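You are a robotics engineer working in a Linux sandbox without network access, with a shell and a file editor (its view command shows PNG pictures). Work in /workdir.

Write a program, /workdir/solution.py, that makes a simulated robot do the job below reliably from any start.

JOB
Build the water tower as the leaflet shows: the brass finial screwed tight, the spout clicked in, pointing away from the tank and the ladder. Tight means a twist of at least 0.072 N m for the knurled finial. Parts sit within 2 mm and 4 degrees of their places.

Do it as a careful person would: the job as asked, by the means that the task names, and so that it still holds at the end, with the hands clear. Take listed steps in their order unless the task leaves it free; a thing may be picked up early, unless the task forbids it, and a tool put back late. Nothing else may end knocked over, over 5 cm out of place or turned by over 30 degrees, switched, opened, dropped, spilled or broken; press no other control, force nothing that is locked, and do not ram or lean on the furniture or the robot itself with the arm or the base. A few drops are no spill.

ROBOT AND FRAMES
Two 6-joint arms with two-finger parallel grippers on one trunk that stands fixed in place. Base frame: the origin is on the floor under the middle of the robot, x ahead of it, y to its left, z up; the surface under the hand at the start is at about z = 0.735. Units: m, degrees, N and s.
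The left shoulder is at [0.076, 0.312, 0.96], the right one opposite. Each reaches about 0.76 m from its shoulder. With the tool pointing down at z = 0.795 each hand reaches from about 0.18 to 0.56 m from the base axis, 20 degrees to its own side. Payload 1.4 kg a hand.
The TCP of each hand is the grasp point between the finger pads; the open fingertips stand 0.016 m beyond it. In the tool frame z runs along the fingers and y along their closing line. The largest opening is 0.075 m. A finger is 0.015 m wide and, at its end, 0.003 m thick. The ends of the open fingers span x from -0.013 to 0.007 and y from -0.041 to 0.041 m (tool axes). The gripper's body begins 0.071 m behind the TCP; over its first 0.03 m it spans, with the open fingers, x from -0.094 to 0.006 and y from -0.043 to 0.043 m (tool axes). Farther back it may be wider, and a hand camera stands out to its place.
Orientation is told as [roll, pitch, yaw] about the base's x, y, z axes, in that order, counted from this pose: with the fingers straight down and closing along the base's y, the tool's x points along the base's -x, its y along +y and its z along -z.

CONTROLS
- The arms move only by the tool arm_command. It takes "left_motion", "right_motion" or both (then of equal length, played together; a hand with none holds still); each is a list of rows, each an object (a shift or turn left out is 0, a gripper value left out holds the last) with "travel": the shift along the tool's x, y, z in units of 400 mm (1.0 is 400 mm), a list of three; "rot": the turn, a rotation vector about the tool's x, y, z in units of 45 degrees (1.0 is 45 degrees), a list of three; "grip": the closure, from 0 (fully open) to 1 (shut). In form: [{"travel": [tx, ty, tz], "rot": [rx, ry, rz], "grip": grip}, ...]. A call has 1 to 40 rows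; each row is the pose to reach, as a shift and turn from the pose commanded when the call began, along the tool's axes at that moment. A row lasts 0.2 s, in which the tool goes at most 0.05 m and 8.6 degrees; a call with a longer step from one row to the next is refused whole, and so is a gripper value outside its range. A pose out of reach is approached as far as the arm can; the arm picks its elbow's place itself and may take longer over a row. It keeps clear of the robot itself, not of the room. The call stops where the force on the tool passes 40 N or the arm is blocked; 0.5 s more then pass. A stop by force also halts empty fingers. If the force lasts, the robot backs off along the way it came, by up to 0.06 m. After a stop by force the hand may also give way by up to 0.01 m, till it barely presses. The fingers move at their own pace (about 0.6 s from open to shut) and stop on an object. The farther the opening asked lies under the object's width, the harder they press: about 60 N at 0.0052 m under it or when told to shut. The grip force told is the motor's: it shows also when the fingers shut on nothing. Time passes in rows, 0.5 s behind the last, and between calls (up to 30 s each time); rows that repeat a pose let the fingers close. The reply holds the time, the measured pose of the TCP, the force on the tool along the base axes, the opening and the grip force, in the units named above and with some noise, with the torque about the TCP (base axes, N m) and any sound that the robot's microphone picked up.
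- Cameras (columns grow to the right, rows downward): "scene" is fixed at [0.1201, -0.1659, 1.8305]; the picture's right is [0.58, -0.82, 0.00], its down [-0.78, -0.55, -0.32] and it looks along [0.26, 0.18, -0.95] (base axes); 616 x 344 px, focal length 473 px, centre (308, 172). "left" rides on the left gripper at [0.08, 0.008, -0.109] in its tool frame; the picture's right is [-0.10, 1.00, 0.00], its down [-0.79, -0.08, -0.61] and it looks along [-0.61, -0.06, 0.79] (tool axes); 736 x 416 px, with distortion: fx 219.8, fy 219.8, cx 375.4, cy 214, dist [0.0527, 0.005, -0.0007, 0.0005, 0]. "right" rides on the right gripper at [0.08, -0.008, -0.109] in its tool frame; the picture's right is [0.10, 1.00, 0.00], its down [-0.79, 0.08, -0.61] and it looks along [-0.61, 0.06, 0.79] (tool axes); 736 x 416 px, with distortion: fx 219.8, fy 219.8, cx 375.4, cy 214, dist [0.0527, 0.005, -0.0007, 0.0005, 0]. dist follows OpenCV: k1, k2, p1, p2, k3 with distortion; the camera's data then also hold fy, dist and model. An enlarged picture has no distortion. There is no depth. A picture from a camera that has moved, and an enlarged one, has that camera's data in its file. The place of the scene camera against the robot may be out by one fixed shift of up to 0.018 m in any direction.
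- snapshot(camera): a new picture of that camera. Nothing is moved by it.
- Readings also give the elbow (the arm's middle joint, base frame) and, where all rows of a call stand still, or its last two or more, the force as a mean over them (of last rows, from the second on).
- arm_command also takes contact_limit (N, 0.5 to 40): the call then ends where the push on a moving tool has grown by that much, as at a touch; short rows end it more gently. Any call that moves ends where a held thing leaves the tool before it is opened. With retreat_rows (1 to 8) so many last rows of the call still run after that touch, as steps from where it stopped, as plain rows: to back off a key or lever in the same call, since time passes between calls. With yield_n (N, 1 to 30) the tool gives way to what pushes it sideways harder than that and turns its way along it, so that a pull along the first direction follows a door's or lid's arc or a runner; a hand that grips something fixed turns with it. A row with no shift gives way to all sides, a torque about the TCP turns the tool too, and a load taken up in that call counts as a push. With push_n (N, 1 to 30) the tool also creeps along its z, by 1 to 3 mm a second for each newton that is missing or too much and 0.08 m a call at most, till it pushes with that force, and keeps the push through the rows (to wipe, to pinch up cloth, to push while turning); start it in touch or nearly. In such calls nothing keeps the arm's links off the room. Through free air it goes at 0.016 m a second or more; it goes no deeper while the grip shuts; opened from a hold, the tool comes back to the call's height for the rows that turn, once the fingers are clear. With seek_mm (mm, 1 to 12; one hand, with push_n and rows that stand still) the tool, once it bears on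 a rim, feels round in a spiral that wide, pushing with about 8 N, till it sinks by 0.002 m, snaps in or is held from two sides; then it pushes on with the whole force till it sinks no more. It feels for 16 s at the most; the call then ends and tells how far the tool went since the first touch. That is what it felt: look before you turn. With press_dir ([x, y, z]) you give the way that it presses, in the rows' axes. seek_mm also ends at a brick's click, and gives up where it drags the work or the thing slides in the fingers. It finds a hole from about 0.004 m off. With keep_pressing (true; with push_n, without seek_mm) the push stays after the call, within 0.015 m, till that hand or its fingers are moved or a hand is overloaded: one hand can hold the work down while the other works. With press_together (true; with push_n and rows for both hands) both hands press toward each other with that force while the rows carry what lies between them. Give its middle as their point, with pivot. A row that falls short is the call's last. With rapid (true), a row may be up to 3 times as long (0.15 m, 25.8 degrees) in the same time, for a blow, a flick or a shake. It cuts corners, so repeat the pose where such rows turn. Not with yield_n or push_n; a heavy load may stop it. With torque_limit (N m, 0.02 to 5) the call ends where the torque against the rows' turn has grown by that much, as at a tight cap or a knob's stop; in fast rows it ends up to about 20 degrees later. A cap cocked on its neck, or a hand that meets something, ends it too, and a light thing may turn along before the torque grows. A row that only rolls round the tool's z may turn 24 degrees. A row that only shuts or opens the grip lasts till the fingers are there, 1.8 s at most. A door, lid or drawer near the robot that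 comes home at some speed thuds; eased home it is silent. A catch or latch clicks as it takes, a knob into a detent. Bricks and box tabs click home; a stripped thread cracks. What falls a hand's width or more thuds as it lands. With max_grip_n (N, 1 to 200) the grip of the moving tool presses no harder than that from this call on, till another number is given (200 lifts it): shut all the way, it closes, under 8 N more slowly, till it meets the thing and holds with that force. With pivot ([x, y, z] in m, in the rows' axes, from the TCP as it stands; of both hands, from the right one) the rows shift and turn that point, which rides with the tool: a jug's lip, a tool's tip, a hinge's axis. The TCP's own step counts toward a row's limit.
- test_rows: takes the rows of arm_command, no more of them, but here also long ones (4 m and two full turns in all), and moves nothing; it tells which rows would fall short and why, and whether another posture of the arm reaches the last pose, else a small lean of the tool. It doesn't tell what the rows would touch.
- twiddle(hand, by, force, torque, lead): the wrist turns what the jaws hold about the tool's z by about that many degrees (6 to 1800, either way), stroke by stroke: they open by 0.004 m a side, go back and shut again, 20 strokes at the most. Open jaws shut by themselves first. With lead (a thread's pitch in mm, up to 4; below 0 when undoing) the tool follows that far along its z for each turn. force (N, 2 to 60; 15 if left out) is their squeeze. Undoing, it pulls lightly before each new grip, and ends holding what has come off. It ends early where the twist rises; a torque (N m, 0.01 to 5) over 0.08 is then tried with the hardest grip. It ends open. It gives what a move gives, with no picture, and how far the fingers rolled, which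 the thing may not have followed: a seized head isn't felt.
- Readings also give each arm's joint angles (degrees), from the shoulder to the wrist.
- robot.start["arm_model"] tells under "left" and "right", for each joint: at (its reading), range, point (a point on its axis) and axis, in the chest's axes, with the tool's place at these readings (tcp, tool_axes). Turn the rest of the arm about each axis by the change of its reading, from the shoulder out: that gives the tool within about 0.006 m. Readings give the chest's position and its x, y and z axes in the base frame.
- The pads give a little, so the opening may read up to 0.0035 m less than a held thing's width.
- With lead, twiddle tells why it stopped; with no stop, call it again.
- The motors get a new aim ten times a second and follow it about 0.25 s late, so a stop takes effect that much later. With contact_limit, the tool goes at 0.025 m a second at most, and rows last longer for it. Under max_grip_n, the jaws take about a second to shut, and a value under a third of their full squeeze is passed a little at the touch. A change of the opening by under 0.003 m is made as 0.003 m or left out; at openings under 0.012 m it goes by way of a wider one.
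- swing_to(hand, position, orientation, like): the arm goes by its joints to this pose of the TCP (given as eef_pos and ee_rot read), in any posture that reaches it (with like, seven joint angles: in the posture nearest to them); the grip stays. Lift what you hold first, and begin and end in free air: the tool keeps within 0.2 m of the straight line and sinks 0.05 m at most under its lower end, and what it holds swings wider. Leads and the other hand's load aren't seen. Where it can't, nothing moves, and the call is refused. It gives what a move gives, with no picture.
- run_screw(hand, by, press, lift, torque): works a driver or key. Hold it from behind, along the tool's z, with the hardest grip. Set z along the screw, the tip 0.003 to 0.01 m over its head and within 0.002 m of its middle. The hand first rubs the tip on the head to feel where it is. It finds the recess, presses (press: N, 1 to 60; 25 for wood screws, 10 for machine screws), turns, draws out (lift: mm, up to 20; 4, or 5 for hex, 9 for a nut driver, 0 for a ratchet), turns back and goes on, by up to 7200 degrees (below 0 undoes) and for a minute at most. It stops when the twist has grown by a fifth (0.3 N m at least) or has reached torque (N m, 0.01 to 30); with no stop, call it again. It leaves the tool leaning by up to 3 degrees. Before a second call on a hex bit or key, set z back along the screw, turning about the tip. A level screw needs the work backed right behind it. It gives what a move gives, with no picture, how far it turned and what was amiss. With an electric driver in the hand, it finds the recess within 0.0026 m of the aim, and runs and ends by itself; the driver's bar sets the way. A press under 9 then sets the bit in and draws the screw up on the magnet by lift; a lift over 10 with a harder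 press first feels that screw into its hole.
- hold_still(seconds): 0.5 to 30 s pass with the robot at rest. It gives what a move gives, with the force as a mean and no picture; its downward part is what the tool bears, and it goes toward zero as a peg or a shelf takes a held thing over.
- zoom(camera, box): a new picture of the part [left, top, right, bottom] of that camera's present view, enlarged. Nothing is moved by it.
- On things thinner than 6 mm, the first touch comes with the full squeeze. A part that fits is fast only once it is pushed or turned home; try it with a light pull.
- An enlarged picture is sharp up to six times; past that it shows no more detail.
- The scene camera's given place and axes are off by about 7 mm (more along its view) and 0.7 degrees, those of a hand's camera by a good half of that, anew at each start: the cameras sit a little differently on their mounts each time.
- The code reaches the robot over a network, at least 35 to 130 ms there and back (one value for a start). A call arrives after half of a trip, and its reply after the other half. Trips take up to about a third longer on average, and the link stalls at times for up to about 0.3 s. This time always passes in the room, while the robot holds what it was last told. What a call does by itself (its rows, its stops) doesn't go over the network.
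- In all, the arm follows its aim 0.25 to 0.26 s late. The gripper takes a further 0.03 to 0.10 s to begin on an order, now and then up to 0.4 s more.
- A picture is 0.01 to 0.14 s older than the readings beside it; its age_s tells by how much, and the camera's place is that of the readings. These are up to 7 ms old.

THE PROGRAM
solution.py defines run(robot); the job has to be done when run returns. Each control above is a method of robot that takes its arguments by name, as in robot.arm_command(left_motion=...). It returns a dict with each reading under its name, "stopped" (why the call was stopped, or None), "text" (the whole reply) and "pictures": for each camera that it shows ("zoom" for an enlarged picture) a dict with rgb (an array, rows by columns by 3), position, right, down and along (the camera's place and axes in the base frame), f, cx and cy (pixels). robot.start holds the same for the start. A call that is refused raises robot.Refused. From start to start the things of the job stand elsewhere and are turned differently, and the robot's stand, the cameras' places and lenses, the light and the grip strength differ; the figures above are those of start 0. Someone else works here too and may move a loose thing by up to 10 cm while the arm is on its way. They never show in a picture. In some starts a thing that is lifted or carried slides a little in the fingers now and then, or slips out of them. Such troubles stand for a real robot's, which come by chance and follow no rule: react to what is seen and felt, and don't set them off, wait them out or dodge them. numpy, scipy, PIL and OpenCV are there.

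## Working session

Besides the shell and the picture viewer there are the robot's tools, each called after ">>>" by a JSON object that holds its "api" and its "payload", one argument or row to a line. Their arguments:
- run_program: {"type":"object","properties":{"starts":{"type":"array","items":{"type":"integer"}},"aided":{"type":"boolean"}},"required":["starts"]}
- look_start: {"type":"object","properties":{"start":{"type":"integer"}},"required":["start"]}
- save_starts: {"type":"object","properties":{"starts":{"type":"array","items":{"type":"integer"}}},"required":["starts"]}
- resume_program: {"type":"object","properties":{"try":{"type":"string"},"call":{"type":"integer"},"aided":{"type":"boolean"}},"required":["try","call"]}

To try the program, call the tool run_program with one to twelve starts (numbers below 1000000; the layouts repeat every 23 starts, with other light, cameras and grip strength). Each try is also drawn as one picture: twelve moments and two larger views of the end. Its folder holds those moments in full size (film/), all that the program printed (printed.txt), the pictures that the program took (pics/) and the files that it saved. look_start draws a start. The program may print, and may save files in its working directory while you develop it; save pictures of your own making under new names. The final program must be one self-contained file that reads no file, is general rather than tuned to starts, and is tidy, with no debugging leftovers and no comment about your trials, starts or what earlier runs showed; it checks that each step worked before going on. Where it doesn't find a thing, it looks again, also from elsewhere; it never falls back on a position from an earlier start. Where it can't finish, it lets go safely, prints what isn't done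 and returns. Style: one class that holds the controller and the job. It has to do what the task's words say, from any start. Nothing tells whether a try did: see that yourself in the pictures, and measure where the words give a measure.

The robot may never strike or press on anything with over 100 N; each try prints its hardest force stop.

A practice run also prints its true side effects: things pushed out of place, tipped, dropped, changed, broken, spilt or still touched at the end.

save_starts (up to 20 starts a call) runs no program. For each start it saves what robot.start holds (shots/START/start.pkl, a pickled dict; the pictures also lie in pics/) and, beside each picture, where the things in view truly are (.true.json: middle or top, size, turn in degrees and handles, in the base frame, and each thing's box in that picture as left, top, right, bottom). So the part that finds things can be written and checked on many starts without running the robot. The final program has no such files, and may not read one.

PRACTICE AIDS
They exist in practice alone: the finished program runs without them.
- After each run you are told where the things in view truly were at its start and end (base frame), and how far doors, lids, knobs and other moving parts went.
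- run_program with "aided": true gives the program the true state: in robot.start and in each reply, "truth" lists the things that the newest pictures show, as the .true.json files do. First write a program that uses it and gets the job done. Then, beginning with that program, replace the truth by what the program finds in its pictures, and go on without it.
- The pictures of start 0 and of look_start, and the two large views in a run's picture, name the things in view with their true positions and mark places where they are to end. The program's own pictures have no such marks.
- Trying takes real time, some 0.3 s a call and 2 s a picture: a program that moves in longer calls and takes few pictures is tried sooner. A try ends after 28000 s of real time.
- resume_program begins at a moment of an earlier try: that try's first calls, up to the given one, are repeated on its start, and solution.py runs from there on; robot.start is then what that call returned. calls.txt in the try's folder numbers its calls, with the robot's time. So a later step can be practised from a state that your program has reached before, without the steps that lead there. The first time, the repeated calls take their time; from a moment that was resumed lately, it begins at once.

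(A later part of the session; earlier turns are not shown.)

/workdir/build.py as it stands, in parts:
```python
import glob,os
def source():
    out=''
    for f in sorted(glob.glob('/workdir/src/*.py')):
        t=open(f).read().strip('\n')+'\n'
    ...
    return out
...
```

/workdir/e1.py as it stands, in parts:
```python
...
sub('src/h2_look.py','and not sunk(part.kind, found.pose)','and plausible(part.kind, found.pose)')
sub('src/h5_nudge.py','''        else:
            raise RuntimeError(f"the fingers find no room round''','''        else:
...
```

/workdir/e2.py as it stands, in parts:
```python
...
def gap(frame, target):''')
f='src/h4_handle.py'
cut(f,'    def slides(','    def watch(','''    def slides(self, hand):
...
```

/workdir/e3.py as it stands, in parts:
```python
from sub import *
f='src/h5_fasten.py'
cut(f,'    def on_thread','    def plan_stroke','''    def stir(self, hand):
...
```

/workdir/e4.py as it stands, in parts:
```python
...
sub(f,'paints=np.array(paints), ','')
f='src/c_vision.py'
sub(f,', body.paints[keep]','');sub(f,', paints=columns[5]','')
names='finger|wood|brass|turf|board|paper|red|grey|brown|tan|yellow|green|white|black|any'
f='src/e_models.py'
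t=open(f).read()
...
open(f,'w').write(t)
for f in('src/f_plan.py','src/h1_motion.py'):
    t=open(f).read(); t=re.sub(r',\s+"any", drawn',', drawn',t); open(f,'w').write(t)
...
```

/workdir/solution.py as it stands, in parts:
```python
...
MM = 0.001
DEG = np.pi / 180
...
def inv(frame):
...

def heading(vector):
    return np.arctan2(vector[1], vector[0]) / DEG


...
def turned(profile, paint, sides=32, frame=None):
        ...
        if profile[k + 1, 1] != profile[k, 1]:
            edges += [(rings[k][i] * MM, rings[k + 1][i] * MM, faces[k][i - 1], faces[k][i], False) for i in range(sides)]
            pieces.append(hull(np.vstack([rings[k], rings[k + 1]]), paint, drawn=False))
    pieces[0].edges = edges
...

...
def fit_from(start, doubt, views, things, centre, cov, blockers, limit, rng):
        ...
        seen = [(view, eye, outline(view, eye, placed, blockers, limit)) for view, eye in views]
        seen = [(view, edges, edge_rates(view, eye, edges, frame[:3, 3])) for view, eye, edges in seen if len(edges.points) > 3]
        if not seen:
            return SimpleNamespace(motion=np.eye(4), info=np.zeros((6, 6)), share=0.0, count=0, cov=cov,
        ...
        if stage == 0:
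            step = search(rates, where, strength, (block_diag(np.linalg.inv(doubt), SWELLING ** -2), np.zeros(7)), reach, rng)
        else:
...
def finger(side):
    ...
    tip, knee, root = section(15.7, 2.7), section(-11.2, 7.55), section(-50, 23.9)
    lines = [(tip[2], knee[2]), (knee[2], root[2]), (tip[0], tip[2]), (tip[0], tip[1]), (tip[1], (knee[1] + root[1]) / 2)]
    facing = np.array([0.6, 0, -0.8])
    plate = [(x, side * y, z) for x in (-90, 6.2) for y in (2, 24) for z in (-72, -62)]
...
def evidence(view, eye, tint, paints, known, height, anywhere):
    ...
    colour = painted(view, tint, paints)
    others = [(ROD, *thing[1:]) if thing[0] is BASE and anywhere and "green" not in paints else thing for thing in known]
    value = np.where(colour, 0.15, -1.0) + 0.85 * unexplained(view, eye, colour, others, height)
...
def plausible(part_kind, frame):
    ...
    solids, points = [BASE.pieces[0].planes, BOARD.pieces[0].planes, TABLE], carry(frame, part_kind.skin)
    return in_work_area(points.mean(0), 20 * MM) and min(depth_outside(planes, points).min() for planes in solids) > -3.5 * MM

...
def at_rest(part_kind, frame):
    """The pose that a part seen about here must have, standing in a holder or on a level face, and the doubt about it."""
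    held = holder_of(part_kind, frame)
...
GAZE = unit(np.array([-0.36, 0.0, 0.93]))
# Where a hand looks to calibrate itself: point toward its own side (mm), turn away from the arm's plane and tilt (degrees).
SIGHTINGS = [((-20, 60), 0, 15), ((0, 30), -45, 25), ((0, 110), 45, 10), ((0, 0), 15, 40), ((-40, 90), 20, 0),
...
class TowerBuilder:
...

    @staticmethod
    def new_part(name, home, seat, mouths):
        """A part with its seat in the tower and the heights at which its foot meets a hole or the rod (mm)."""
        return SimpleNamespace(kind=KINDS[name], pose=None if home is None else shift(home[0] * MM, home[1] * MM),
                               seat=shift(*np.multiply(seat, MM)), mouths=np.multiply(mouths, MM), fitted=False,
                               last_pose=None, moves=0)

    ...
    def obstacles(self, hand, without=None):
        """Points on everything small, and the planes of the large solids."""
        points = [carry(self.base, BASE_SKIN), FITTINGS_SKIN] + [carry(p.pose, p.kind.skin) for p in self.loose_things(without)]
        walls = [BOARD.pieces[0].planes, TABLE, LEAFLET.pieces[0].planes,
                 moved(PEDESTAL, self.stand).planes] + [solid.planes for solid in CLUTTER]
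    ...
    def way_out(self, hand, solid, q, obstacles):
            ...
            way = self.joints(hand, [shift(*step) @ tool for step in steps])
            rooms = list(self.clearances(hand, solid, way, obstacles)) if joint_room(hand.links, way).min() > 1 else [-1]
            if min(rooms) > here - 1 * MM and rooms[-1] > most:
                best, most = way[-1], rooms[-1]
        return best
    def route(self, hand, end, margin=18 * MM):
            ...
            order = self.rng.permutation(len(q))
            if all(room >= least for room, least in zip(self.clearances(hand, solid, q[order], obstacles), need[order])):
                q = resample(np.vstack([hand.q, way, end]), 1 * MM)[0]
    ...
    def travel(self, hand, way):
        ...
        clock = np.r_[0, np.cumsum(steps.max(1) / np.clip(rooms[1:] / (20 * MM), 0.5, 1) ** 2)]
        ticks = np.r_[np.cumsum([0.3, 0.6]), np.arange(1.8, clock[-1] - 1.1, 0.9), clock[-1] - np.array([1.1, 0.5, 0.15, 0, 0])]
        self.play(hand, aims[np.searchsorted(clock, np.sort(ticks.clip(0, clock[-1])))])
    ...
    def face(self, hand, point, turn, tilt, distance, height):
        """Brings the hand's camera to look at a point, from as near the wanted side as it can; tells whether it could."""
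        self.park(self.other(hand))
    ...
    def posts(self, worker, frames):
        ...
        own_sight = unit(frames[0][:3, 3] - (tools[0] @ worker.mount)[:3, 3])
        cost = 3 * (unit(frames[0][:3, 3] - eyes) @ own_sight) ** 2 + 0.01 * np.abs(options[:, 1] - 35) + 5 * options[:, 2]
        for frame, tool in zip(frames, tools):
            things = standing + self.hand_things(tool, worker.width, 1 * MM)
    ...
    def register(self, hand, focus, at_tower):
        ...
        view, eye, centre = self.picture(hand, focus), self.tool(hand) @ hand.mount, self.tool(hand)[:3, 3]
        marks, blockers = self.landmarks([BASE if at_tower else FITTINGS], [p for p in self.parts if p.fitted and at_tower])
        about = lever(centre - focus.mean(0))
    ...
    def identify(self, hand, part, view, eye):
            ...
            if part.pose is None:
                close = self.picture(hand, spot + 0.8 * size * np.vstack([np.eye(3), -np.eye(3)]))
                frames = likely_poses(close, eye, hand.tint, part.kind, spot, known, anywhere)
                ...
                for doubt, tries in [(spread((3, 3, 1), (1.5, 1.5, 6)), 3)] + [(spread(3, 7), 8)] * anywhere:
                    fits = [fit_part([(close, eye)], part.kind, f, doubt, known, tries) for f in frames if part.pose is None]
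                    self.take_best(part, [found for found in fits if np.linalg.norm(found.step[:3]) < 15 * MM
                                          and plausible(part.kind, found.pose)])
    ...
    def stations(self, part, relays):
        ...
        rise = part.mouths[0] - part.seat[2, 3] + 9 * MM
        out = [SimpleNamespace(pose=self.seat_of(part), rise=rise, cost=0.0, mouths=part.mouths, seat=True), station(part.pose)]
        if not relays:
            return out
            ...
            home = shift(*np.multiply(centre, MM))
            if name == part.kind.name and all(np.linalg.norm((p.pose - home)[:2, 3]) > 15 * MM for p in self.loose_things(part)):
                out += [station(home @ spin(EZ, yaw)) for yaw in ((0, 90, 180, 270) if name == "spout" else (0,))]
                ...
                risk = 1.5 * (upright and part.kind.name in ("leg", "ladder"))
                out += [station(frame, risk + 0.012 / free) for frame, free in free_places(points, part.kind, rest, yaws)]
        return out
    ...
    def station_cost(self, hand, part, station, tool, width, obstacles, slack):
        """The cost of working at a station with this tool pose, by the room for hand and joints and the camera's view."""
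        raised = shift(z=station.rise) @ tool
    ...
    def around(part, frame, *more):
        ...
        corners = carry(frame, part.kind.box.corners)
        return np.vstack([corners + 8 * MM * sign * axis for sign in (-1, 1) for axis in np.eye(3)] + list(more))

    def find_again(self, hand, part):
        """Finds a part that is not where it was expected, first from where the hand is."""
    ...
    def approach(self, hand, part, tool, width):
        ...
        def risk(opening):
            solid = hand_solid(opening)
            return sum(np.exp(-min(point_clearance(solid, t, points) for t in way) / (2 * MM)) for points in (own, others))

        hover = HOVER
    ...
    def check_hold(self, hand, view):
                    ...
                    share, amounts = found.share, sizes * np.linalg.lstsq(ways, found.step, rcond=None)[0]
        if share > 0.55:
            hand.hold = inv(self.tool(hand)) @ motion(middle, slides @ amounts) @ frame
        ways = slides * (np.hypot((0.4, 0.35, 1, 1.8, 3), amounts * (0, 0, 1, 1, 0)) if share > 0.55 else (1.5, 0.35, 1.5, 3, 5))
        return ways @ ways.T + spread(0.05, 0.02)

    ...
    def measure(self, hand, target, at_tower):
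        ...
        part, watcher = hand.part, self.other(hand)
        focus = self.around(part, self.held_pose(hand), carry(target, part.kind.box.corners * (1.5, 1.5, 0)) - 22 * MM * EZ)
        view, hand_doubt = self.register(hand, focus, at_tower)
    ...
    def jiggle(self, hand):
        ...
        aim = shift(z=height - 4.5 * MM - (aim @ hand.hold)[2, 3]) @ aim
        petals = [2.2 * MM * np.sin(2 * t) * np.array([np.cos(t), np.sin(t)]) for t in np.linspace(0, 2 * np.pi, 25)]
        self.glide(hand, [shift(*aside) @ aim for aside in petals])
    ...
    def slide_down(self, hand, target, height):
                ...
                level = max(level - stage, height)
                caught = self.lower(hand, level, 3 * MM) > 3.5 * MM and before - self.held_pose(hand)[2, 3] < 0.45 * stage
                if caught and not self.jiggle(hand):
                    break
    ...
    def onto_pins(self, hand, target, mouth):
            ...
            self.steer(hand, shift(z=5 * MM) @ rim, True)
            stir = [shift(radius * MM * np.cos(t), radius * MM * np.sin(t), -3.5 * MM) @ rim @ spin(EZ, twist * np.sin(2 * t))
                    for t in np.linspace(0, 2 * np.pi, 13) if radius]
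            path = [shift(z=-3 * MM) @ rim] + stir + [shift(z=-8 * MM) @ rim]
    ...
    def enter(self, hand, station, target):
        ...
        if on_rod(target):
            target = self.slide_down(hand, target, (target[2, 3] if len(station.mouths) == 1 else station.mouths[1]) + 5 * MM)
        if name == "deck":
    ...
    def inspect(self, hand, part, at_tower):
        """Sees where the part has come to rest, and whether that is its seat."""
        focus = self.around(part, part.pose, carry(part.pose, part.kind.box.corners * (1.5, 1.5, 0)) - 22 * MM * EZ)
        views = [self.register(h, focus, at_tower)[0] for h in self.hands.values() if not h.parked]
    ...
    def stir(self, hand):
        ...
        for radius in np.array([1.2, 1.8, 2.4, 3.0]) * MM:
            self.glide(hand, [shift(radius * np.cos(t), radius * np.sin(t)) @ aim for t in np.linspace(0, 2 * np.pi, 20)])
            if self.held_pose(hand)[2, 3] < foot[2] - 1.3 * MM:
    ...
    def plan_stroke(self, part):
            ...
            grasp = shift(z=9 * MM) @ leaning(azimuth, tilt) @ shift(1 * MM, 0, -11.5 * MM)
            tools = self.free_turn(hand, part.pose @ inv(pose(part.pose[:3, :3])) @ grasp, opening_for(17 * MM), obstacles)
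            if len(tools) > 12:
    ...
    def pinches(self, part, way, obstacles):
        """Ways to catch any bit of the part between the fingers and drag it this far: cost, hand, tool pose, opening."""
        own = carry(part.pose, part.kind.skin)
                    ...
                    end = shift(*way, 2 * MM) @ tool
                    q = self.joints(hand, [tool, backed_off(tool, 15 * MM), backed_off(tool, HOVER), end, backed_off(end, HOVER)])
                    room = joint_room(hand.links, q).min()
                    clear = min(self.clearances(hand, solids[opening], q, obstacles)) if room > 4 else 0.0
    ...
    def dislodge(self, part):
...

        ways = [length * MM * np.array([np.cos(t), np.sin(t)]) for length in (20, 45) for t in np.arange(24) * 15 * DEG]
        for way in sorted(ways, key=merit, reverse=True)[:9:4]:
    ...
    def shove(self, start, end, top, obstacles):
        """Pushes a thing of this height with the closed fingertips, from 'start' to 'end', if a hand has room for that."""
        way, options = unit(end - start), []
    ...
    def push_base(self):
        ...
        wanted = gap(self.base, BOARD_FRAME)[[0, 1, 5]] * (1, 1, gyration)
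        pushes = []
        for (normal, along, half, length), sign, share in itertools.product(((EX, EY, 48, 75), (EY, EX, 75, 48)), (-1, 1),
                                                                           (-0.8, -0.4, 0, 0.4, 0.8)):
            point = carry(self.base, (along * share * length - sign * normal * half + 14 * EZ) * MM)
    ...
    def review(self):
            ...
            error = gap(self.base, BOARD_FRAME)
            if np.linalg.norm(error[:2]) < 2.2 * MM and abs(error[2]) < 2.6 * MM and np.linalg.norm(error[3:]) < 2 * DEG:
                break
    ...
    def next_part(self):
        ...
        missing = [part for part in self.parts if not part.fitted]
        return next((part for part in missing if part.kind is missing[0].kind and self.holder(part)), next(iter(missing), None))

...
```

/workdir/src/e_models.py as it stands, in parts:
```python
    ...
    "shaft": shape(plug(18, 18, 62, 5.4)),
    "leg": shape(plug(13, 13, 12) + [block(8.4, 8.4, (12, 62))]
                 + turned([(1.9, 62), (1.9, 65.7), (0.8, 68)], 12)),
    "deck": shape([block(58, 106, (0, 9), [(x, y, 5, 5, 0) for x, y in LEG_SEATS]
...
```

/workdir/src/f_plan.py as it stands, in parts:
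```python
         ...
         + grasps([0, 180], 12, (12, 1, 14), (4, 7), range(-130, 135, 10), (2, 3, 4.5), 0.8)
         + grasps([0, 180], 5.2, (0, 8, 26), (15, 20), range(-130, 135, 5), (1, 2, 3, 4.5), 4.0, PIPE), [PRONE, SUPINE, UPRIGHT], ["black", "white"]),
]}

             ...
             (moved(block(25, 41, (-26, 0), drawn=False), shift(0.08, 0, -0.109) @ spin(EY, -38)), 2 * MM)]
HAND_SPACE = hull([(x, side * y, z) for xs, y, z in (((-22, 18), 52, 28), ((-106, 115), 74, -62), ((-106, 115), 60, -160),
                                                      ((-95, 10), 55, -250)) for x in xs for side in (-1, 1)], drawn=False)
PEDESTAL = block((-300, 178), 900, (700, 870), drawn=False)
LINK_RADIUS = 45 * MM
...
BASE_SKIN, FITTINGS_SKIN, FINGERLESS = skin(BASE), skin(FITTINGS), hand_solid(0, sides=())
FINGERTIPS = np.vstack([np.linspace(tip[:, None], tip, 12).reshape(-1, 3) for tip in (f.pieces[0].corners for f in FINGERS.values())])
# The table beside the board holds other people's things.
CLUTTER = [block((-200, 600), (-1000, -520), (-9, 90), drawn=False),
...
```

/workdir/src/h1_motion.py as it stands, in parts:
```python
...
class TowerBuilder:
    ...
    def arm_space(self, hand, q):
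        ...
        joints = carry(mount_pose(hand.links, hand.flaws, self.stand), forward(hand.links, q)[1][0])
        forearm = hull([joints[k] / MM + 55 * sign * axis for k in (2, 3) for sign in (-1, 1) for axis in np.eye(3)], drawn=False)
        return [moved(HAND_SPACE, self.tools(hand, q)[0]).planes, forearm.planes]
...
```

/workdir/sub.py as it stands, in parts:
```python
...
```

```bash
cd /workdir && cat > e5.py <<'E'
from sub import *
def S(f,a,b): sub('src/'+f+'.py',a,b)
S('b_shape','''            edges += [(rings[k][i] * MM, rings[k + 1][i] * MM, faces[k][i - 1], faces[k][i], False) for i in range(sides)]''',
'''            edges += [(rings[k][i] * MM, rings[k + 1][i] * MM, faces[k][i - 1], faces[k][i], False)
                      for i in range(sides)]''')
S('c_vision','''        seen = [(view, edges, edge_rates(view, eye, edges, frame[:3, 3])) for view, eye, edges in seen if len(edges.points) > 3]''',
'''        seen = [(view, edges, edge_rates(view, eye, edges, frame[:3, 3]))
                for view, eye, edges in seen if len(edges.points) > 3]''')
S('c_vision','''            step = search(rates, where, strength, (block_diag(np.linalg.inv(doubt), SWELLING ** -2), np.zeros(7)), reach, rng)''',
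'''            prior = block_diag(np.linalg.inv(doubt), SWELLING ** -2), np.zeros(7)
            step = search(rates, where, strength, prior, reach, rng)''')
S('e_models','''(tip[0], tip[1]), (tip[1], (knee''','''(tip[0], tip[1]),
             (tip[1], (knee''')
S('e_models','''[block(8.4, 8.4, (12, 62))]
                 + turned''','''[block(8.4, 8.4, (12, 62))] + turned''')
S('f_plan','''4.0, PIPE), [PRONE''','''4.0, PIPE),
         [PRONE''')
cut('src/f_plan.py','HAND_SPACE = ','PEDESTAL','''HAND_SECTIONS = [((-22, 18), 52, 28), ((-106, 115), 74, -62), ((-106, 115), 60, -160), ((-95, 10), 55, -250)]
HAND_SPACE = hull([(x, side * y, z) for xs, y, z in HAND_SECTIONS for x in xs for side in (-1, 1)], drawn=False)
''')
S('f_plan','''.reshape(-1, 3) for tip in (f.pieces''','''.reshape(-1, 3)
                        for tip in (f.pieces''')
S('g_find','''    others = [(ROD, *thing[1:]) if thing[0] is BASE and anywhere and "green" not in paints else thing for thing in known]''',
'''    on_base = anywhere and "green" not in paints
    others = [(ROD, *thing[1:]) if thing[0] is BASE and on_base else thing for thing in known]''')
S('g_find','''    return in_work_area(points.mean(0), 20 * MM) and min(depth_outside(planes, points).min() for planes in solids) > -3.5 * MM''',
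'''    deepest = min(depth_outside(planes, points).min() for planes in solids)
    return in_work_area(points.mean(0), 20 * MM) and deepest > -3.5 * MM''')
S('g_find','''The pose that a part seen about here must have, standing in a holder or on a level face, and the doubt about it.''','''The pose that a part seen about here must have, in a holder or on a level face, and the doubt about it.''')
S('h1_motion','''point toward its own side (mm), turn away from the arm's plane and tilt (degrees).''','''point toward its own side (mm), turn from the arm's plane, tilt (degrees).''')
S('h1_motion','''        forearm = hull([joints[k] / MM + 55 * sign * axis for k in (2, 3) for sign in (-1, 1) for axis in np.eye(3)], drawn=False)''',
'''        forearm = hull(np.vstack([joints[k] / MM + 55 * STAR for k in (2, 3)]), drawn=False)''')
S('a_geom','DOWN = ','STAR = np.vstack([-np.eye(3), np.eye(3)])\nDOWN = ')
S('h4_handle','''        return np.vstack([corners + 8 * MM * sign * axis for sign in (-1, 1) for axis in np.eye(3)] + list(more))''','''        return np.vstack([corners + 8 * MM * way for way in STAR] + list(more))''')
S('h2_look','np.vstack([np.eye(3), -np.eye(3)])','STAR')
S('h1_motion','''FITTINGS_SKIN] + [carry(p.pose''','''FITTINGS_SKIN]
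        points += [carry(p.pose''')
S('h1_motion','''            rooms = list(self.clearances(hand, solid, way, obstacles)) if joint_room(hand.links, way).min() > 1 else [-1]
            if min(rooms) > here - 1 * MM and rooms[-1] > most:
                best, most = way[-1], rooms[-1]''','''            if joint_room(hand.links, way).min() > 1:
                rooms = list(self.clearances(hand, solid, way, obstacles))
                if min(rooms) > here - 1 * MM and rooms[-1] > most:
                    best, most = way[-1], rooms[-1]''')
S('h1_motion','''            if all(room >= least for room, least in zip(self.clearances(hand, solid, q[order], obstacles), need[order])):''',
'''            rooms = self.clearances(hand, solid, q[order], obstacles)
            if all(room >= least for room, least in zip(rooms, need[order])):''')
S('h1_motion','''np.r_[np.cumsum([0.3, 0.6]), np.arange(''','''np.r_[0.3, 0.9, np.arange(''')
S('h1_motion','''Brings the hand's camera to look at a point, from as near the wanted side as it can; tells whether it could.''','''Brings the hand's camera to look at a point from about the wanted side; tells whether it could.''')
S('h1_motion','''@ own_sight) ** 2 + 0.01 * np.abs''','''@ own_sight) ** 2
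        cost += 0.01 * np.abs''')
S('h2_look','''        marks, blockers = self.landmarks([BASE if at_tower else FITTINGS], [p for p in self.parts if p.fitted and at_tower])''',
'''        built = [part for part in self.parts if part.fitted and at_tower]
        marks, blockers = self.landmarks([BASE if at_tower else FITTINGS], built)''')
S('h2_look','''known, tries) for f in frames if part.pose is None]''','''known, tries)
                            for f in frames if part.pose is None]''')
S('h3_plan','''seat=True), station(part.pose)]''','''seat=True),
               station(part.pose)]''')
S('h3_plan','''            if name == part.kind.name and all(np.linalg.norm((p.pose - home)[:2, 3]) > 15 * MM for p in self.loose_things(part)):''',
'''            empty = all(np.linalg.norm((p.pose - home)[:2, 3]) > 15 * MM for p in self.loose_things(part))
            if name == part.kind.name and empty:''')
S('h3_plan','''                out += [station(frame, risk + 0.012 / free) for frame, free in free_places(points, part.kind, rest, yaws)]''',
'''                places = free_places(points, part.kind, rest, yaws)
                out += [station(frame, risk + 0.012 / free) for frame, free in places]''')
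S('h3_plan','''by the room for hand and joints and the camera's view.''','''by the room for hand and joints and the view.''')
S('h4_handle','''(2 * MM)) for points in (own, others))''','''(2 * MM))
                       for points in (own, others))''')
S('h4_handle','''        if share > 0.55:
            hand.hold = inv(self.tool(hand)) @ motion(middle, slides @ amounts) @ frame
        ways = slides * (np.hypot((0.4, 0.35, 1, 1.8, 3), amounts * (0, 0, 1, 1, 0)) if share > 0.55 else (1.5, 0.35, 1.5, 3, 5))
''','''        ways = slides * (1.5, 0.35, 1.5, 3, 5)
        if share > 0.55:
            hand.hold = inv(self.tool(hand)) @ motion(middle, slides @ amounts) @ frame
            ways = slides * np.hypot((0.4, 0.35, 1, 1.8, 3), amounts * (0, 0, 1, 1, 0))
''')
S('h4_handle','''    def find_again(''','''    @staticmethod
    def beneath(part, frame):
        """Points round what the part stands on at this pose."""
        return carry(frame, part.kind.box.corners * (1.5, 1.5, 0)) - 22 * MM * EZ

    def find_again(''')
S('h4_handle','''carry(target, part.kind.box.corners * (1.5, 1.5, 0)) - 22 * MM * EZ)''','self.beneath(part, target))')
S('h4_handle','''carry(part.pose, part.kind.box.corners * (1.5, 1.5, 0)) - 22 * MM * EZ)''','self.beneath(part, part.pose))')
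S('h4_handle','''                caught = self.lower(hand, level, 3 * MM) > 3.5 * MM and before - self.held_pose(hand)[2, 3] < 0.45 * stage
''','''                short = self.lower(hand, level, 3 * MM)
                caught = short > 3.5 * MM and before - self.held_pose(hand)[2, 3] < 0.45 * stage
''')
S('h4_handle','''            stir = [shift(radius * MM * np.cos(t), radius * MM * np.sin(t), -3.5 * MM) @ rim @ spin(EZ, twist * np.sin(2 * t))
''','''            stir = [shift(*polar(radius * MM, t), -3.5 * MM) @ rim @ spin(EZ, twist * np.sin(2 * t))
''')
S('a_geom','def heading(','''def polar(radius, turn):
    return radius * np.array([np.cos(turn), np.sin(turn)])


def heading(''')
S('h4_handle','''[2.2 * MM * np.sin(2 * t) * np.array([np.cos(t), np.sin(t)]) for t''','''[polar(2.2 * MM * np.sin(2 * t), t) for t''')
S('h5_nudge','''length * MM * np.array([np.cos(t), np.sin(t)]) for''','''polar(length * MM, t) for''')
S('h4_handle','''            target = self.slide_down(hand, target, (target[2, 3] if len(station.mouths) == 1 else station.mouths[1]) + 5 * MM)''',
'''            next_stop = station.mouths[1] if len(station.mouths) > 1 else target[2, 3]
            target = self.slide_down(hand, target, next_stop + 5 * MM)''')
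S('h5_fasten','shift(radius * np.cos(t), radius * np.sin(t))','shift(*polar(radius, t))')
S('h5_fasten','part.pose @ inv(pose(part.pose[:3, :3])) @ grasp','shift(*part.pose[:3, 3]) @ grasp')
S('h5_nudge','''Ways to catch any bit of the part between the fingers and drag it this far: cost, hand, tool pose, opening.''','''Ways to catch any bit of the part in the fingers and drag it this far: cost, hand, tool pose, opening.''')
S('h5_nudge','''backed_off(tool, HOVER), end, backed_off(end, HOVER)])''','''backed_off(tool, HOVER),
                                           end, backed_off(end, HOVER)])''')
S('h5_nudge','''from 'start' to 'end', if a hand has room for that.''','''from 'start' to 'end', if a hand has room.''')
S('h5_nudge','''        pushes = []
        for (normal, along, half, length), sign, share in itertools.product(((EX, EY, 48, 75), (EY, EX, 75, 48)), (-1, 1),
                                                                           (-0.8, -0.4, 0, 0.4, 0.8)):''','''        sides, pushes = ((EX, EY, 48, 75), (EY, EX, 75, 48)), []
        for (normal, along, half, length), sign, share in itertools.product(sides, (-1, 1), (-0.8, -0.4, 0, 0.4, 0.8)):''')
S('h5_nudge','''            if np.linalg.norm(error[:2]) < 2.2 * MM and abs(error[2]) < 2.6 * MM and np.linalg.norm(error[3:]) < 2 * DEG:''',
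'''            level = abs(error[2]) < 2.6 * MM and np.linalg.norm(error[3:]) < 2 * DEG
            if level and np.linalg.norm(error[:2]) < 2.2 * MM:''')
S('h6_job','''        return next((part for part in missing if part.kind is missing[0].kind and self.holder(part)), next(iter(missing), None))''',
'''        in_hand = [part for part in missing if part.kind is missing[0].kind and self.holder(part)]
        return next(iter(in_hand + missing), None)''')
E
python3 e5.py && python3 t51.py > h1.txt; cmp h0.txt h1.txt && echo same; awk 'length>120{print FILENAME":"FNR": "$0}' src/*.py; python3 build.py; python3 -m pyflakes solution.py 2>&1 | head -3; wc solution.py; python3 -c "
import time; t=time.time(); import solution; print(time.time()-t)"
```

```text
same
python3.13: No module named pyflakes
  2345  15932 128315 solution.py
0.4895155429840088
```

>>> {"api": "run_program", "payload": {
  "starts": [42,43]
}}

```text
start 42: the program ran to its end; ended at 1510 s after 874 calls; force stops 0; side effects: none; picture: runs/036_start42/film.png
truly, at the start (base frame, m): boarded pipe shaft middle [0.364, -0.197, 0.775], turned 140.0 degrees; timber leg middle [0.49, 0.17, 0.778], turned -90.0 degrees; timber leg middle [0.49, 0.125, 0.778], turned -90.0 degrees; timber leg middle [0.49, 0.08, 0.778], turned -90.0 degrees; timber leg middle [0.49, 0.035, 0.778], turned -90.0 degrees; plank deck middle [0.386, -0.335, 0.751], turned 2.0 degrees; stave tank middle [0.55, -0.312, 0.769], turned 25.0 degrees; conical roof middle [0.527, -0.434, 0.754], turned -9.0 degrees; ladder middle [0.41, 0.18, 0.79], turned -90.0 degrees; knurled finial middle [0.396, -0.452, 0.751], turned -44.0 degrees; filler spout middle [0.535, -0.014, 0.75], turned 92.0 degrees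; tower base middle [0.465, -0.12, 0.822], turned -90.0 degrees; blue project board middle [0.56, -0.12, 0.742], turned -90.0 degrees; blue lead middle [0.59, 0.421, 0.737]; blue plug middle [0.57, 0.574, 0.741], turned 180.0 degrees; blue plug middle [0.61, 0.574, 0.741], turned -180.0 degrees
truly, at the end (base frame, m): boarded pipe shaft middle [0.465, -0.119, 0.783], turned -180.0 degrees; timber leg middle [0.445, -0.142, 0.786], turned 1.0 degrees; timber leg middle [0.444, -0.096, 0.786], turned -89.0 degrees; timber leg middle [0.487, -0.142, 0.786], turned 0.0 degrees; timber leg middle [0.486, -0.096, 0.786], turned -179.0 degrees; plank deck middle [0.466, -0.119, 0.821], turned -90.0 degrees; stave tank middle [0.465, -0.119, 0.848], turned 39.0 degrees; conical roof middle [0.466, -0.119, 0.883], turned 60.0 degrees; ladder middle [0.465, -0.178, 0.798], turned -91.0 degrees; knurled finial middle [0.465, -0.119, 0.905], turned -126.0 degrees; filler spout middle [0.466, -0.061, 0.84], turned -89.0 degrees; blue plug middle [0.57, 0.574, 0.741], turned 180.0 degrees; blue lead middle [0.59, 0.421, 0.737]; green club t-shirt middle [0.433, -0.78, 0.765], its own corners (two of the hem, then the upper outer ends) [[0.356, -0.759, 0.737], [0.422, -0.809, 0.74], [0.421, -0.866, 0.736], [0.378, -0.691, 0.736]], the middle of its top edge [0.532, -0.805, 0.744], 18% lying open
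The water tower is built.

start 43: the program ran to its end; ended at 1798 s after 1013 calls; force stops 0; side effects: none; picture: runs/036_start43/film.png
truly, at the start (base frame, m): boarded pipe shaft middle [0.257, 0.005, 0.775], turned -76.0 degrees; timber leg middle [0.44, 0.17, 0.778], turned -90.0 degrees; timber leg middle [0.44, 0.125, 0.778], turned -90.0 degrees; timber leg middle [0.44, 0.08, 0.778], turned -90.0 degrees; timber leg middle [0.44, 0.035, 0.778], turned -90.0 degrees; plank deck middle [0.303, -0.449, 0.751], turned 103.0 degrees; stave tank middle [0.433, -0.305, 0.769], turned 161.0 degrees; conical roof middle [0.408, -0.446, 0.754], turned 138.0 degrees; ladder middle [0.36, 0.18, 0.79], turned -90.0 degrees; knurled finial middle [0.504, -0.454, 0.751], turned -101.0 degrees; filler spout middle [0.283, 0.04, 0.75], turned -2.0 degrees; tower base middle [0.415, -0.12, 0.822], turned -90.0 degrees; blue project board middle [0.51, -0.12, 0.742], turned -90.0 degrees; water tower leaflet middle [0.667, -0.12, 0.877], turned -90.0 degrees; blue plug middle [0.52, 0.574, 0.741], turned 180.0 degrees; blue lead middle [0.54, 0.421, 0.737]
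truly, at the end (base frame, m): boarded pipe shaft middle [0.416, -0.119, 0.783], turned 180.0 degrees; timber leg middle [0.394, -0.142, 0.786], turned -179.0 degrees; timber leg middle [0.394, -0.096, 0.786], turned -90.0 degrees; timber leg middle [0.436, -0.142, 0.786], turned -1.0 degrees; timber leg middle [0.436, -0.096, 0.786], turned 180.0 degrees; plank deck middle [0.416, -0.118, 0.821], turned -90.0 degrees; stave tank middle [0.416, -0.119, 0.848], turned 159.0 degrees; conical roof middle [0.415, -0.119, 0.883], turned 175.0 degrees; ladder middle [0.415, -0.178, 0.798], turned -90.0 degrees; knurled finial middle [0.415, -0.119, 0.905], turned 115.0 degrees; filler spout middle [0.416, -0.06, 0.84], turned -90.0 degrees; blue plug middle [0.52, 0.574, 0.741], turned 180.0 degrees; blue lead middle [0.54, 0.421, 0.737]; green club t-shirt middle [0.383, -0.78, 0.765], its own corners (two of the hem, then the upper outer ends) [[0.306, -0.759, 0.737], [0.372, -0.809, 0.74], [0.371, -0.866, 0.736], [0.328, -0.691, 0.736]], the middle of its top edge [0.482, -0.805, 0.744], 18% lying open; blue plug middle [0.56, 0.574, 0.741], turned -180.0 degrees; yellow plug middle [0.52, 0.686, 0.741], turned -180.0 degrees
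Setback: the ladder does not go into its socket
Setback: the left hand was stopped: out of reach
Setback: the left hand was stopped: out of reach
Setback: the left hand was stopped: out of reach
Setback: the left hand was stopped: out of reach
The water tower is built.
```

```bash
cd /workdir && cp solution.py built_036.py && ls runs/036_start43 && wc -l runs/036_start43/calls.txt && ls runs/036_start43/pics | tail -3 && grep -v "arm_command\|zoom\|snapshot" runs/036_start43/calls.txt | head
```

```text
calls.txt
film
film.png
pics
printed.txt
solution.py
1013 runs/036_start43/calls.txt
991_zoom.png
995_zoom.json
995_zoom.png
```

View /workdir/runs/036_start43/film.png

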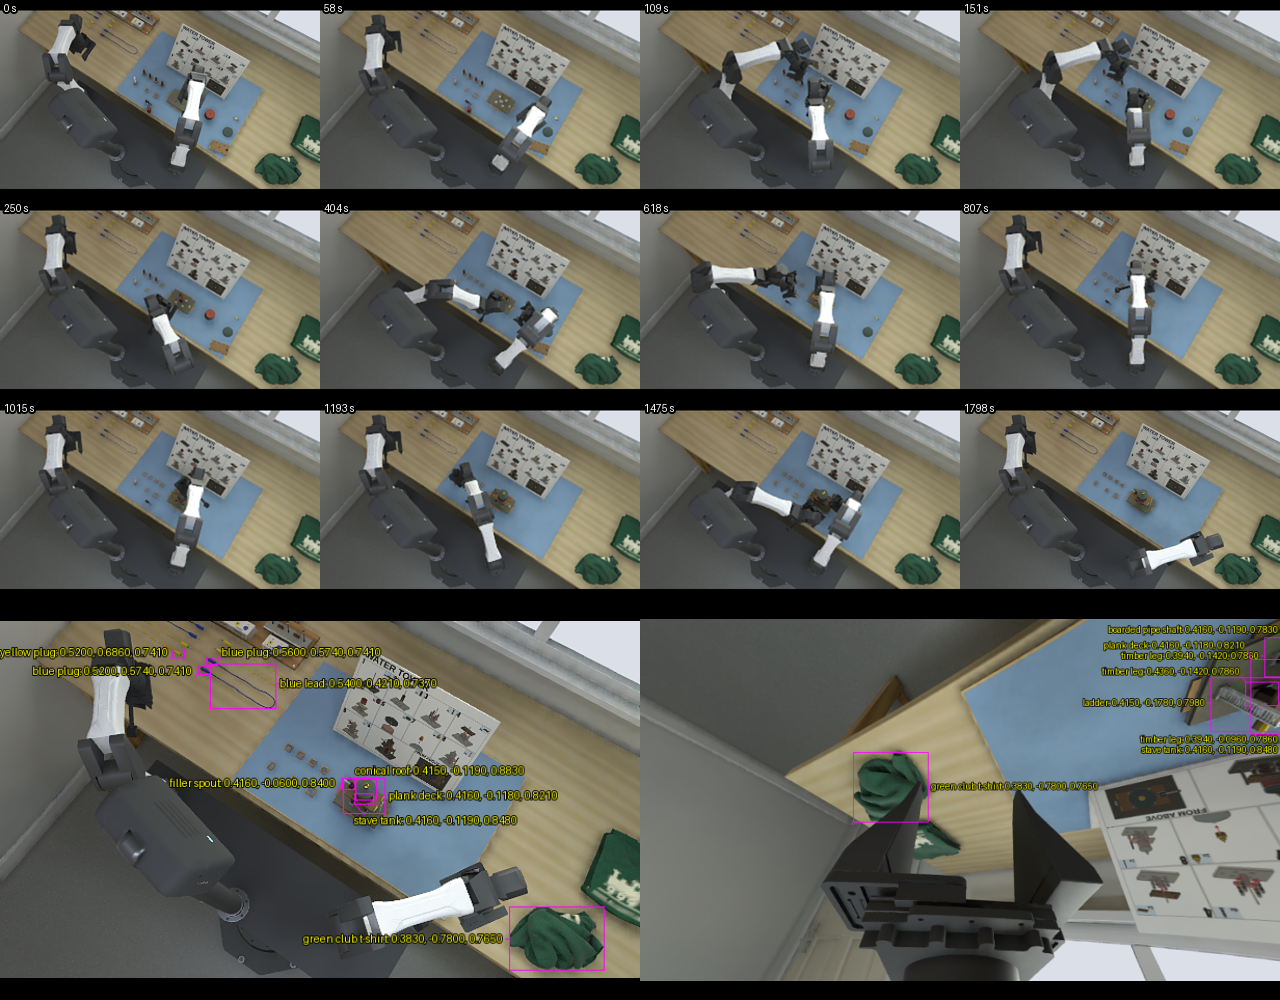

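```bash
cd /workdir && cmp solution.py built_036.py && echo same && wc -l solution.py && ls runs | tail -5
```

```text
same
2345 solution.py
033_start27
034_start30
035_start24
036_start42
036_start43
```

>>> {"api": "run_program", "payload": {
  "starts": [44,26,34,45]
}}

```text
start 44: the program ran to its end; ended at 1491 s after 884 calls; force stops 0; side effects: none; picture: runs/037_start44/film.png
truly, at the start (base frame, m): boarded pipe shaft middle [0.389, -0.171, 0.775], turned 128.0 degrees; timber leg middle [0.49, 0.22, 0.778], turned -90.0 degrees; timber leg middle [0.49, 0.175, 0.778], turned -90.0 degrees; timber leg middle [0.49, 0.13, 0.778], turned -90.0 degrees; timber leg middle [0.49, 0.085, 0.778], turned -90.0 degrees; plank deck middle [0.341, -0.335, 0.751], turned 58.0 degrees; stave tank middle [0.491, -0.282, 0.769], turned 168.0 degrees; conical roof middle [0.541, -0.396, 0.754], turned 29.0 degrees; ladder middle [0.41, 0.23, 0.79], turned -90.0 degrees; knurled finial middle [0.534, -0.225, 0.751], turned 123.0 degrees; filler spout middle [0.378, 0.048, 0.75], turned -60.0 degrees; tower base middle [0.465, -0.07, 0.822], turned -90.0 degrees; blue project board middle [0.56, -0.07, 0.742], turned -90.0 degrees; water tower leaflet middle [0.717, -0.07, 0.877], turned -90.0 degrees
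truly, at the end (base frame, m): boarded pipe shaft middle [0.465, -0.07, 0.783], turned 180.0 degrees; timber leg middle [0.444, -0.092, 0.786], turned 0.0 degrees; timber leg middle [0.445, -0.046, 0.786], turned -91.0 degrees; timber leg middle [0.486, -0.093, 0.786], turned 0.0 degrees; timber leg middle [0.487, -0.047, 0.786], turned 180.0 degrees; plank deck middle [0.466, -0.069, 0.821], turned -91.0 degrees; stave tank middle [0.465, -0.069, 0.848], turned -179.0 degrees; conical roof middle [0.466, -0.069, 0.883], turned 66.0 degrees; ladder middle [0.465, -0.129, 0.798], turned -89.0 degrees; knurled finial middle [0.466, -0.07, 0.905], turned 141.0 degrees; filler spout middle [0.466, -0.011, 0.84], turned -90.0 degrees; green club t-shirt middle [0.433, -0.73, 0.765], its own corners (two of the hem, then the upper outer ends) [[0.356, -0.709, 0.737], [0.422, -0.759, 0.74], [0.421, -0.816, 0.736], [0.378, -0.641, 0.736]], the middle of its top edge [0.532, -0.755, 0.744], 18% lying open; blue lead middle [0.59, 0.471, 0.737]
The water tower is built.

start 26: the program ran to its end; ended at 1641 s after 1003 calls; force stops 0; side effects: none; picture: runs/037_start26/film.png
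truly, at the start (base frame, m): boarded pipe shaft middle [0.353, 0.251, 0.775], turned 65.0 degrees; timber leg middle [0.54, 0.27, 0.778], turned -90.0 degrees; timber leg middle [0.54, 0.225, 0.778], turned -90.0 degrees; timber leg middle [0.54, 0.18, 0.778], turned -90.0 degrees; timber leg middle [0.54, 0.135, 0.778], turned -90.0 degrees; plank deck middle [0.426, -0.171, 0.751], turned 38.0 degrees; stave tank middle [0.4, -0.287, 0.769], turned -9.0 degrees; conical roof middle [0.587, -0.295, 0.754], turned -105.0 degrees; ladder middle [0.46, 0.28, 0.79], turned -90.0 degrees; knurled finial middle [0.497, -0.279, 0.751], turned -115.0 degrees; filler spout middle [0.37, 0.155, 0.75], turned 156.0 degrees; green club t-shirt middle [0.484, -0.68, 0.765], its own corners (two of the hem, then the upper outer ends) [[0.406, -0.659, 0.737], [0.472, -0.709, 0.74], [0.471, -0.766, 0.736], [0.429, -0.591, 0.736]], the middle of its top edge [0.582, -0.705, 0.744], 18% lying open; tower base middle [0.515, -0.02, 0.822], turned -90.0 degrees
truly, at the end (base frame, m): boarded pipe shaft middle [0.515, -0.019, 0.783], turned 0.0 degrees; timber leg middle [0.494, -0.042, 0.786], turned -1.0 degrees; timber leg middle [0.494, 0.004, 0.786], turned -91.0 degrees; timber leg middle [0.536, -0.042, 0.786], turned -1.0 degrees; timber leg middle [0.536, 0.004, 0.786], turned 179.0 degrees; plank deck middle [0.515, -0.019, 0.821], turned -91.0 degrees; stave tank middle [0.515, -0.02, 0.848], turned -40.0 degrees; conical roof middle [0.515, -0.018, 0.883], turned -61.0 degrees; ladder middle [0.515, -0.078, 0.798], turned -90.0 degrees; knurled finial middle [0.515, -0.019, 0.905], turned 173.0 degrees; filler spout middle [0.516, 0.039, 0.84], turned -90.0 degrees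; green club t-shirt middle [0.484, -0.68, 0.765], its own corners (two of the hem, then the upper outer ends) [[0.406, -0.659, 0.737], [0.472, -0.709, 0.74], [0.471, -0.766, 0.736], [0.429, -0.591, 0.736]], the middle of its top edge [0.582, -0.705, 0.744], 18% lying open
The water tower is built.

start 34: the program ran to its end; ended at 1567 s after 933 calls; force stops 0; side effects: none; picture: runs/037_start34/film.png
truly, at the start (base frame, m): boarded pipe shaft middle [0.39, -0.04, 0.775], turned 66.0 degrees; timber leg middle [0.54, 0.17, 0.778], turned -90.0 degrees; timber leg middle [0.54, 0.125, 0.778], turned -90.0 degrees; timber leg middle [0.54, 0.08, 0.778], turned -90.0 degrees; timber leg middle [0.54, 0.035, 0.778], turned -90.0 degrees; plank deck middle [0.395, -0.45, 0.751], turned 0.0 degrees; stave tank middle [0.558, -0.266, 0.769], turned 69.0 degrees; conical roof middle [0.576, -0.364, 0.754], turned 77.0 degrees; ladder middle [0.46, 0.18, 0.79], turned -90.0 degrees; knurled finial middle [0.509, -0.471, 0.751], turned 5.0 degrees; filler spout middle [0.542, 0.229, 0.75], turned 74.0 degrees; tower base middle [0.515, -0.12, 0.822], turned -90.0 degrees; blue lead middle [0.64, 0.421, 0.737]; green club t-shirt middle [0.483, -0.78, 0.765], its own corners (two of the hem, then the upper outer ends) [[0.406, -0.759, 0.737], [0.472, -0.809, 0.74], [0.471, -0.866, 0.736], [0.428, -0.691, 0.736]], the middle of its top edge [0.582, -0.805, 0.744], 18% lying open
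truly, at the end (base frame, m): boarded pipe shaft middle [0.516, -0.12, 0.783], turned 90.0 degrees; timber leg middle [0.495, -0.143, 0.786], turned 0.0 degrees; timber leg middle [0.495, -0.097, 0.786], turned -90.0 degrees; timber leg middle [0.537, -0.143, 0.786], turned 0.0 degrees; timber leg middle [0.537, -0.097, 0.786], turned -180.0 degrees; plank deck middle [0.516, -0.12, 0.821], turned -91.0 degrees; stave tank middle [0.516, -0.12, 0.848], turned 87.0 degrees; conical roof middle [0.515, -0.12, 0.883], turned 108.0 degrees; ladder middle [0.516, -0.179, 0.798], turned -92.0 degrees; knurled finial middle [0.516, -0.12, 0.905], turned 144.0 degrees; filler spout middle [0.517, -0.062, 0.84], turned -90.0 degrees
The water tower is built.

start 45: the program ran to its end; ended at 1486 s after 932 calls; force stops 0; side effects: none; picture: runs/037_start45/film.png
truly, at the start (base frame, m): boarded pipe shaft middle [0.444, 0.113, 0.775], turned 150.0 degrees; timber leg middle [0.49, 0.22, 0.778], turned -90.0 degrees; timber leg middle [0.49, 0.175, 0.778], turned -90.0 degrees; timber leg middle [0.49, 0.13, 0.778], turned -90.0 degrees; timber leg middle [0.49, 0.085, 0.778], turned -90.0 degrees; plank deck middle [0.33, -0.371, 0.751], turned -84.0 degrees; stave tank middle [0.473, -0.265, 0.769], turned -4.0 degrees; conical roof middle [0.362, -0.231, 0.754], turned 106.0 degrees; ladder middle [0.41, 0.23, 0.79], turned -90.0 degrees; knurled finial middle [0.463, -0.403, 0.751], turned 47.0 degrees; filler spout middle [0.495, 0.029, 0.749], turned -90.0 degrees; tower base middle [0.465, -0.07, 0.822], turned -90.0 degrees; blue project board middle [0.56, -0.07, 0.742], turned -90.0 degrees; blue lead middle [0.59, 0.471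, 0.737]; blue plug middle [0.57, 0.624, 0.741], turned 180.0 degrees; water tower leaflet middle [0.717, -0.07, 0.877], turned -90.0 degrees
truly, at the end (base frame, m): boarded pipe shaft middle [0.466, -0.069, 0.783], turned 90.0 degrees; timber leg middle [0.444, -0.092, 0.786], turned -90.0 degrees; timber leg middle [0.445, -0.046, 0.786], turned -91.0 degrees; timber leg middle [0.486, -0.093, 0.786], turned 0.0 degrees; timber leg middle [0.487, -0.046, 0.786], turned 180.0 degrees; plank deck middle [0.465, -0.069, 0.821], turned -92.0 degrees; stave tank middle [0.465, -0.069, 0.848], turned 5.0 degrees; conical roof middle [0.466, -0.069, 0.883], turned 165.0 degrees; ladder middle [0.466, -0.128, 0.798], turned -92.0 degrees; knurled finial middle [0.466, -0.069, 0.905], turned 164.0 degrees; filler spout middle [0.467, -0.011, 0.84], turned -90.0 degrees; green club t-shirt middle [0.433, -0.73, 0.765], its own corners (two of the hem, then the upper outer ends) [[0.356, -0.709, 0.737], [0.422, -0.759, 0.74], [0.421, -0.816, 0.736], [0.378, -0.641, 0.736]], the middle of its top edge [0.532, -0.755, 0.744], 18% lying open; blue lead middle [0.59, 0.471, 0.737]
The water tower is built.
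```

```bash
cd /workdir && cmp solution.py built_036.py && echo same; for d in runs/037_start*; do echo == $d; cat $d/printed.txt; ls $d; done
```

```text
same
== runs/037_start26
The water tower is built.
calls.txt
film
film.png
pics
printed.txt
solution.py
== runs/037_start34
The water tower is built.
calls.txt
film
film.png
pics
printed.txt
solution.py
== runs/037_start44
The water tower is built.
calls.txt
film
film.png
pics
printed.txt
solution.py
== runs/037_start45
The water tower is built.
calls.txt
film
film.png
pics
printed.txt
solution.py
```

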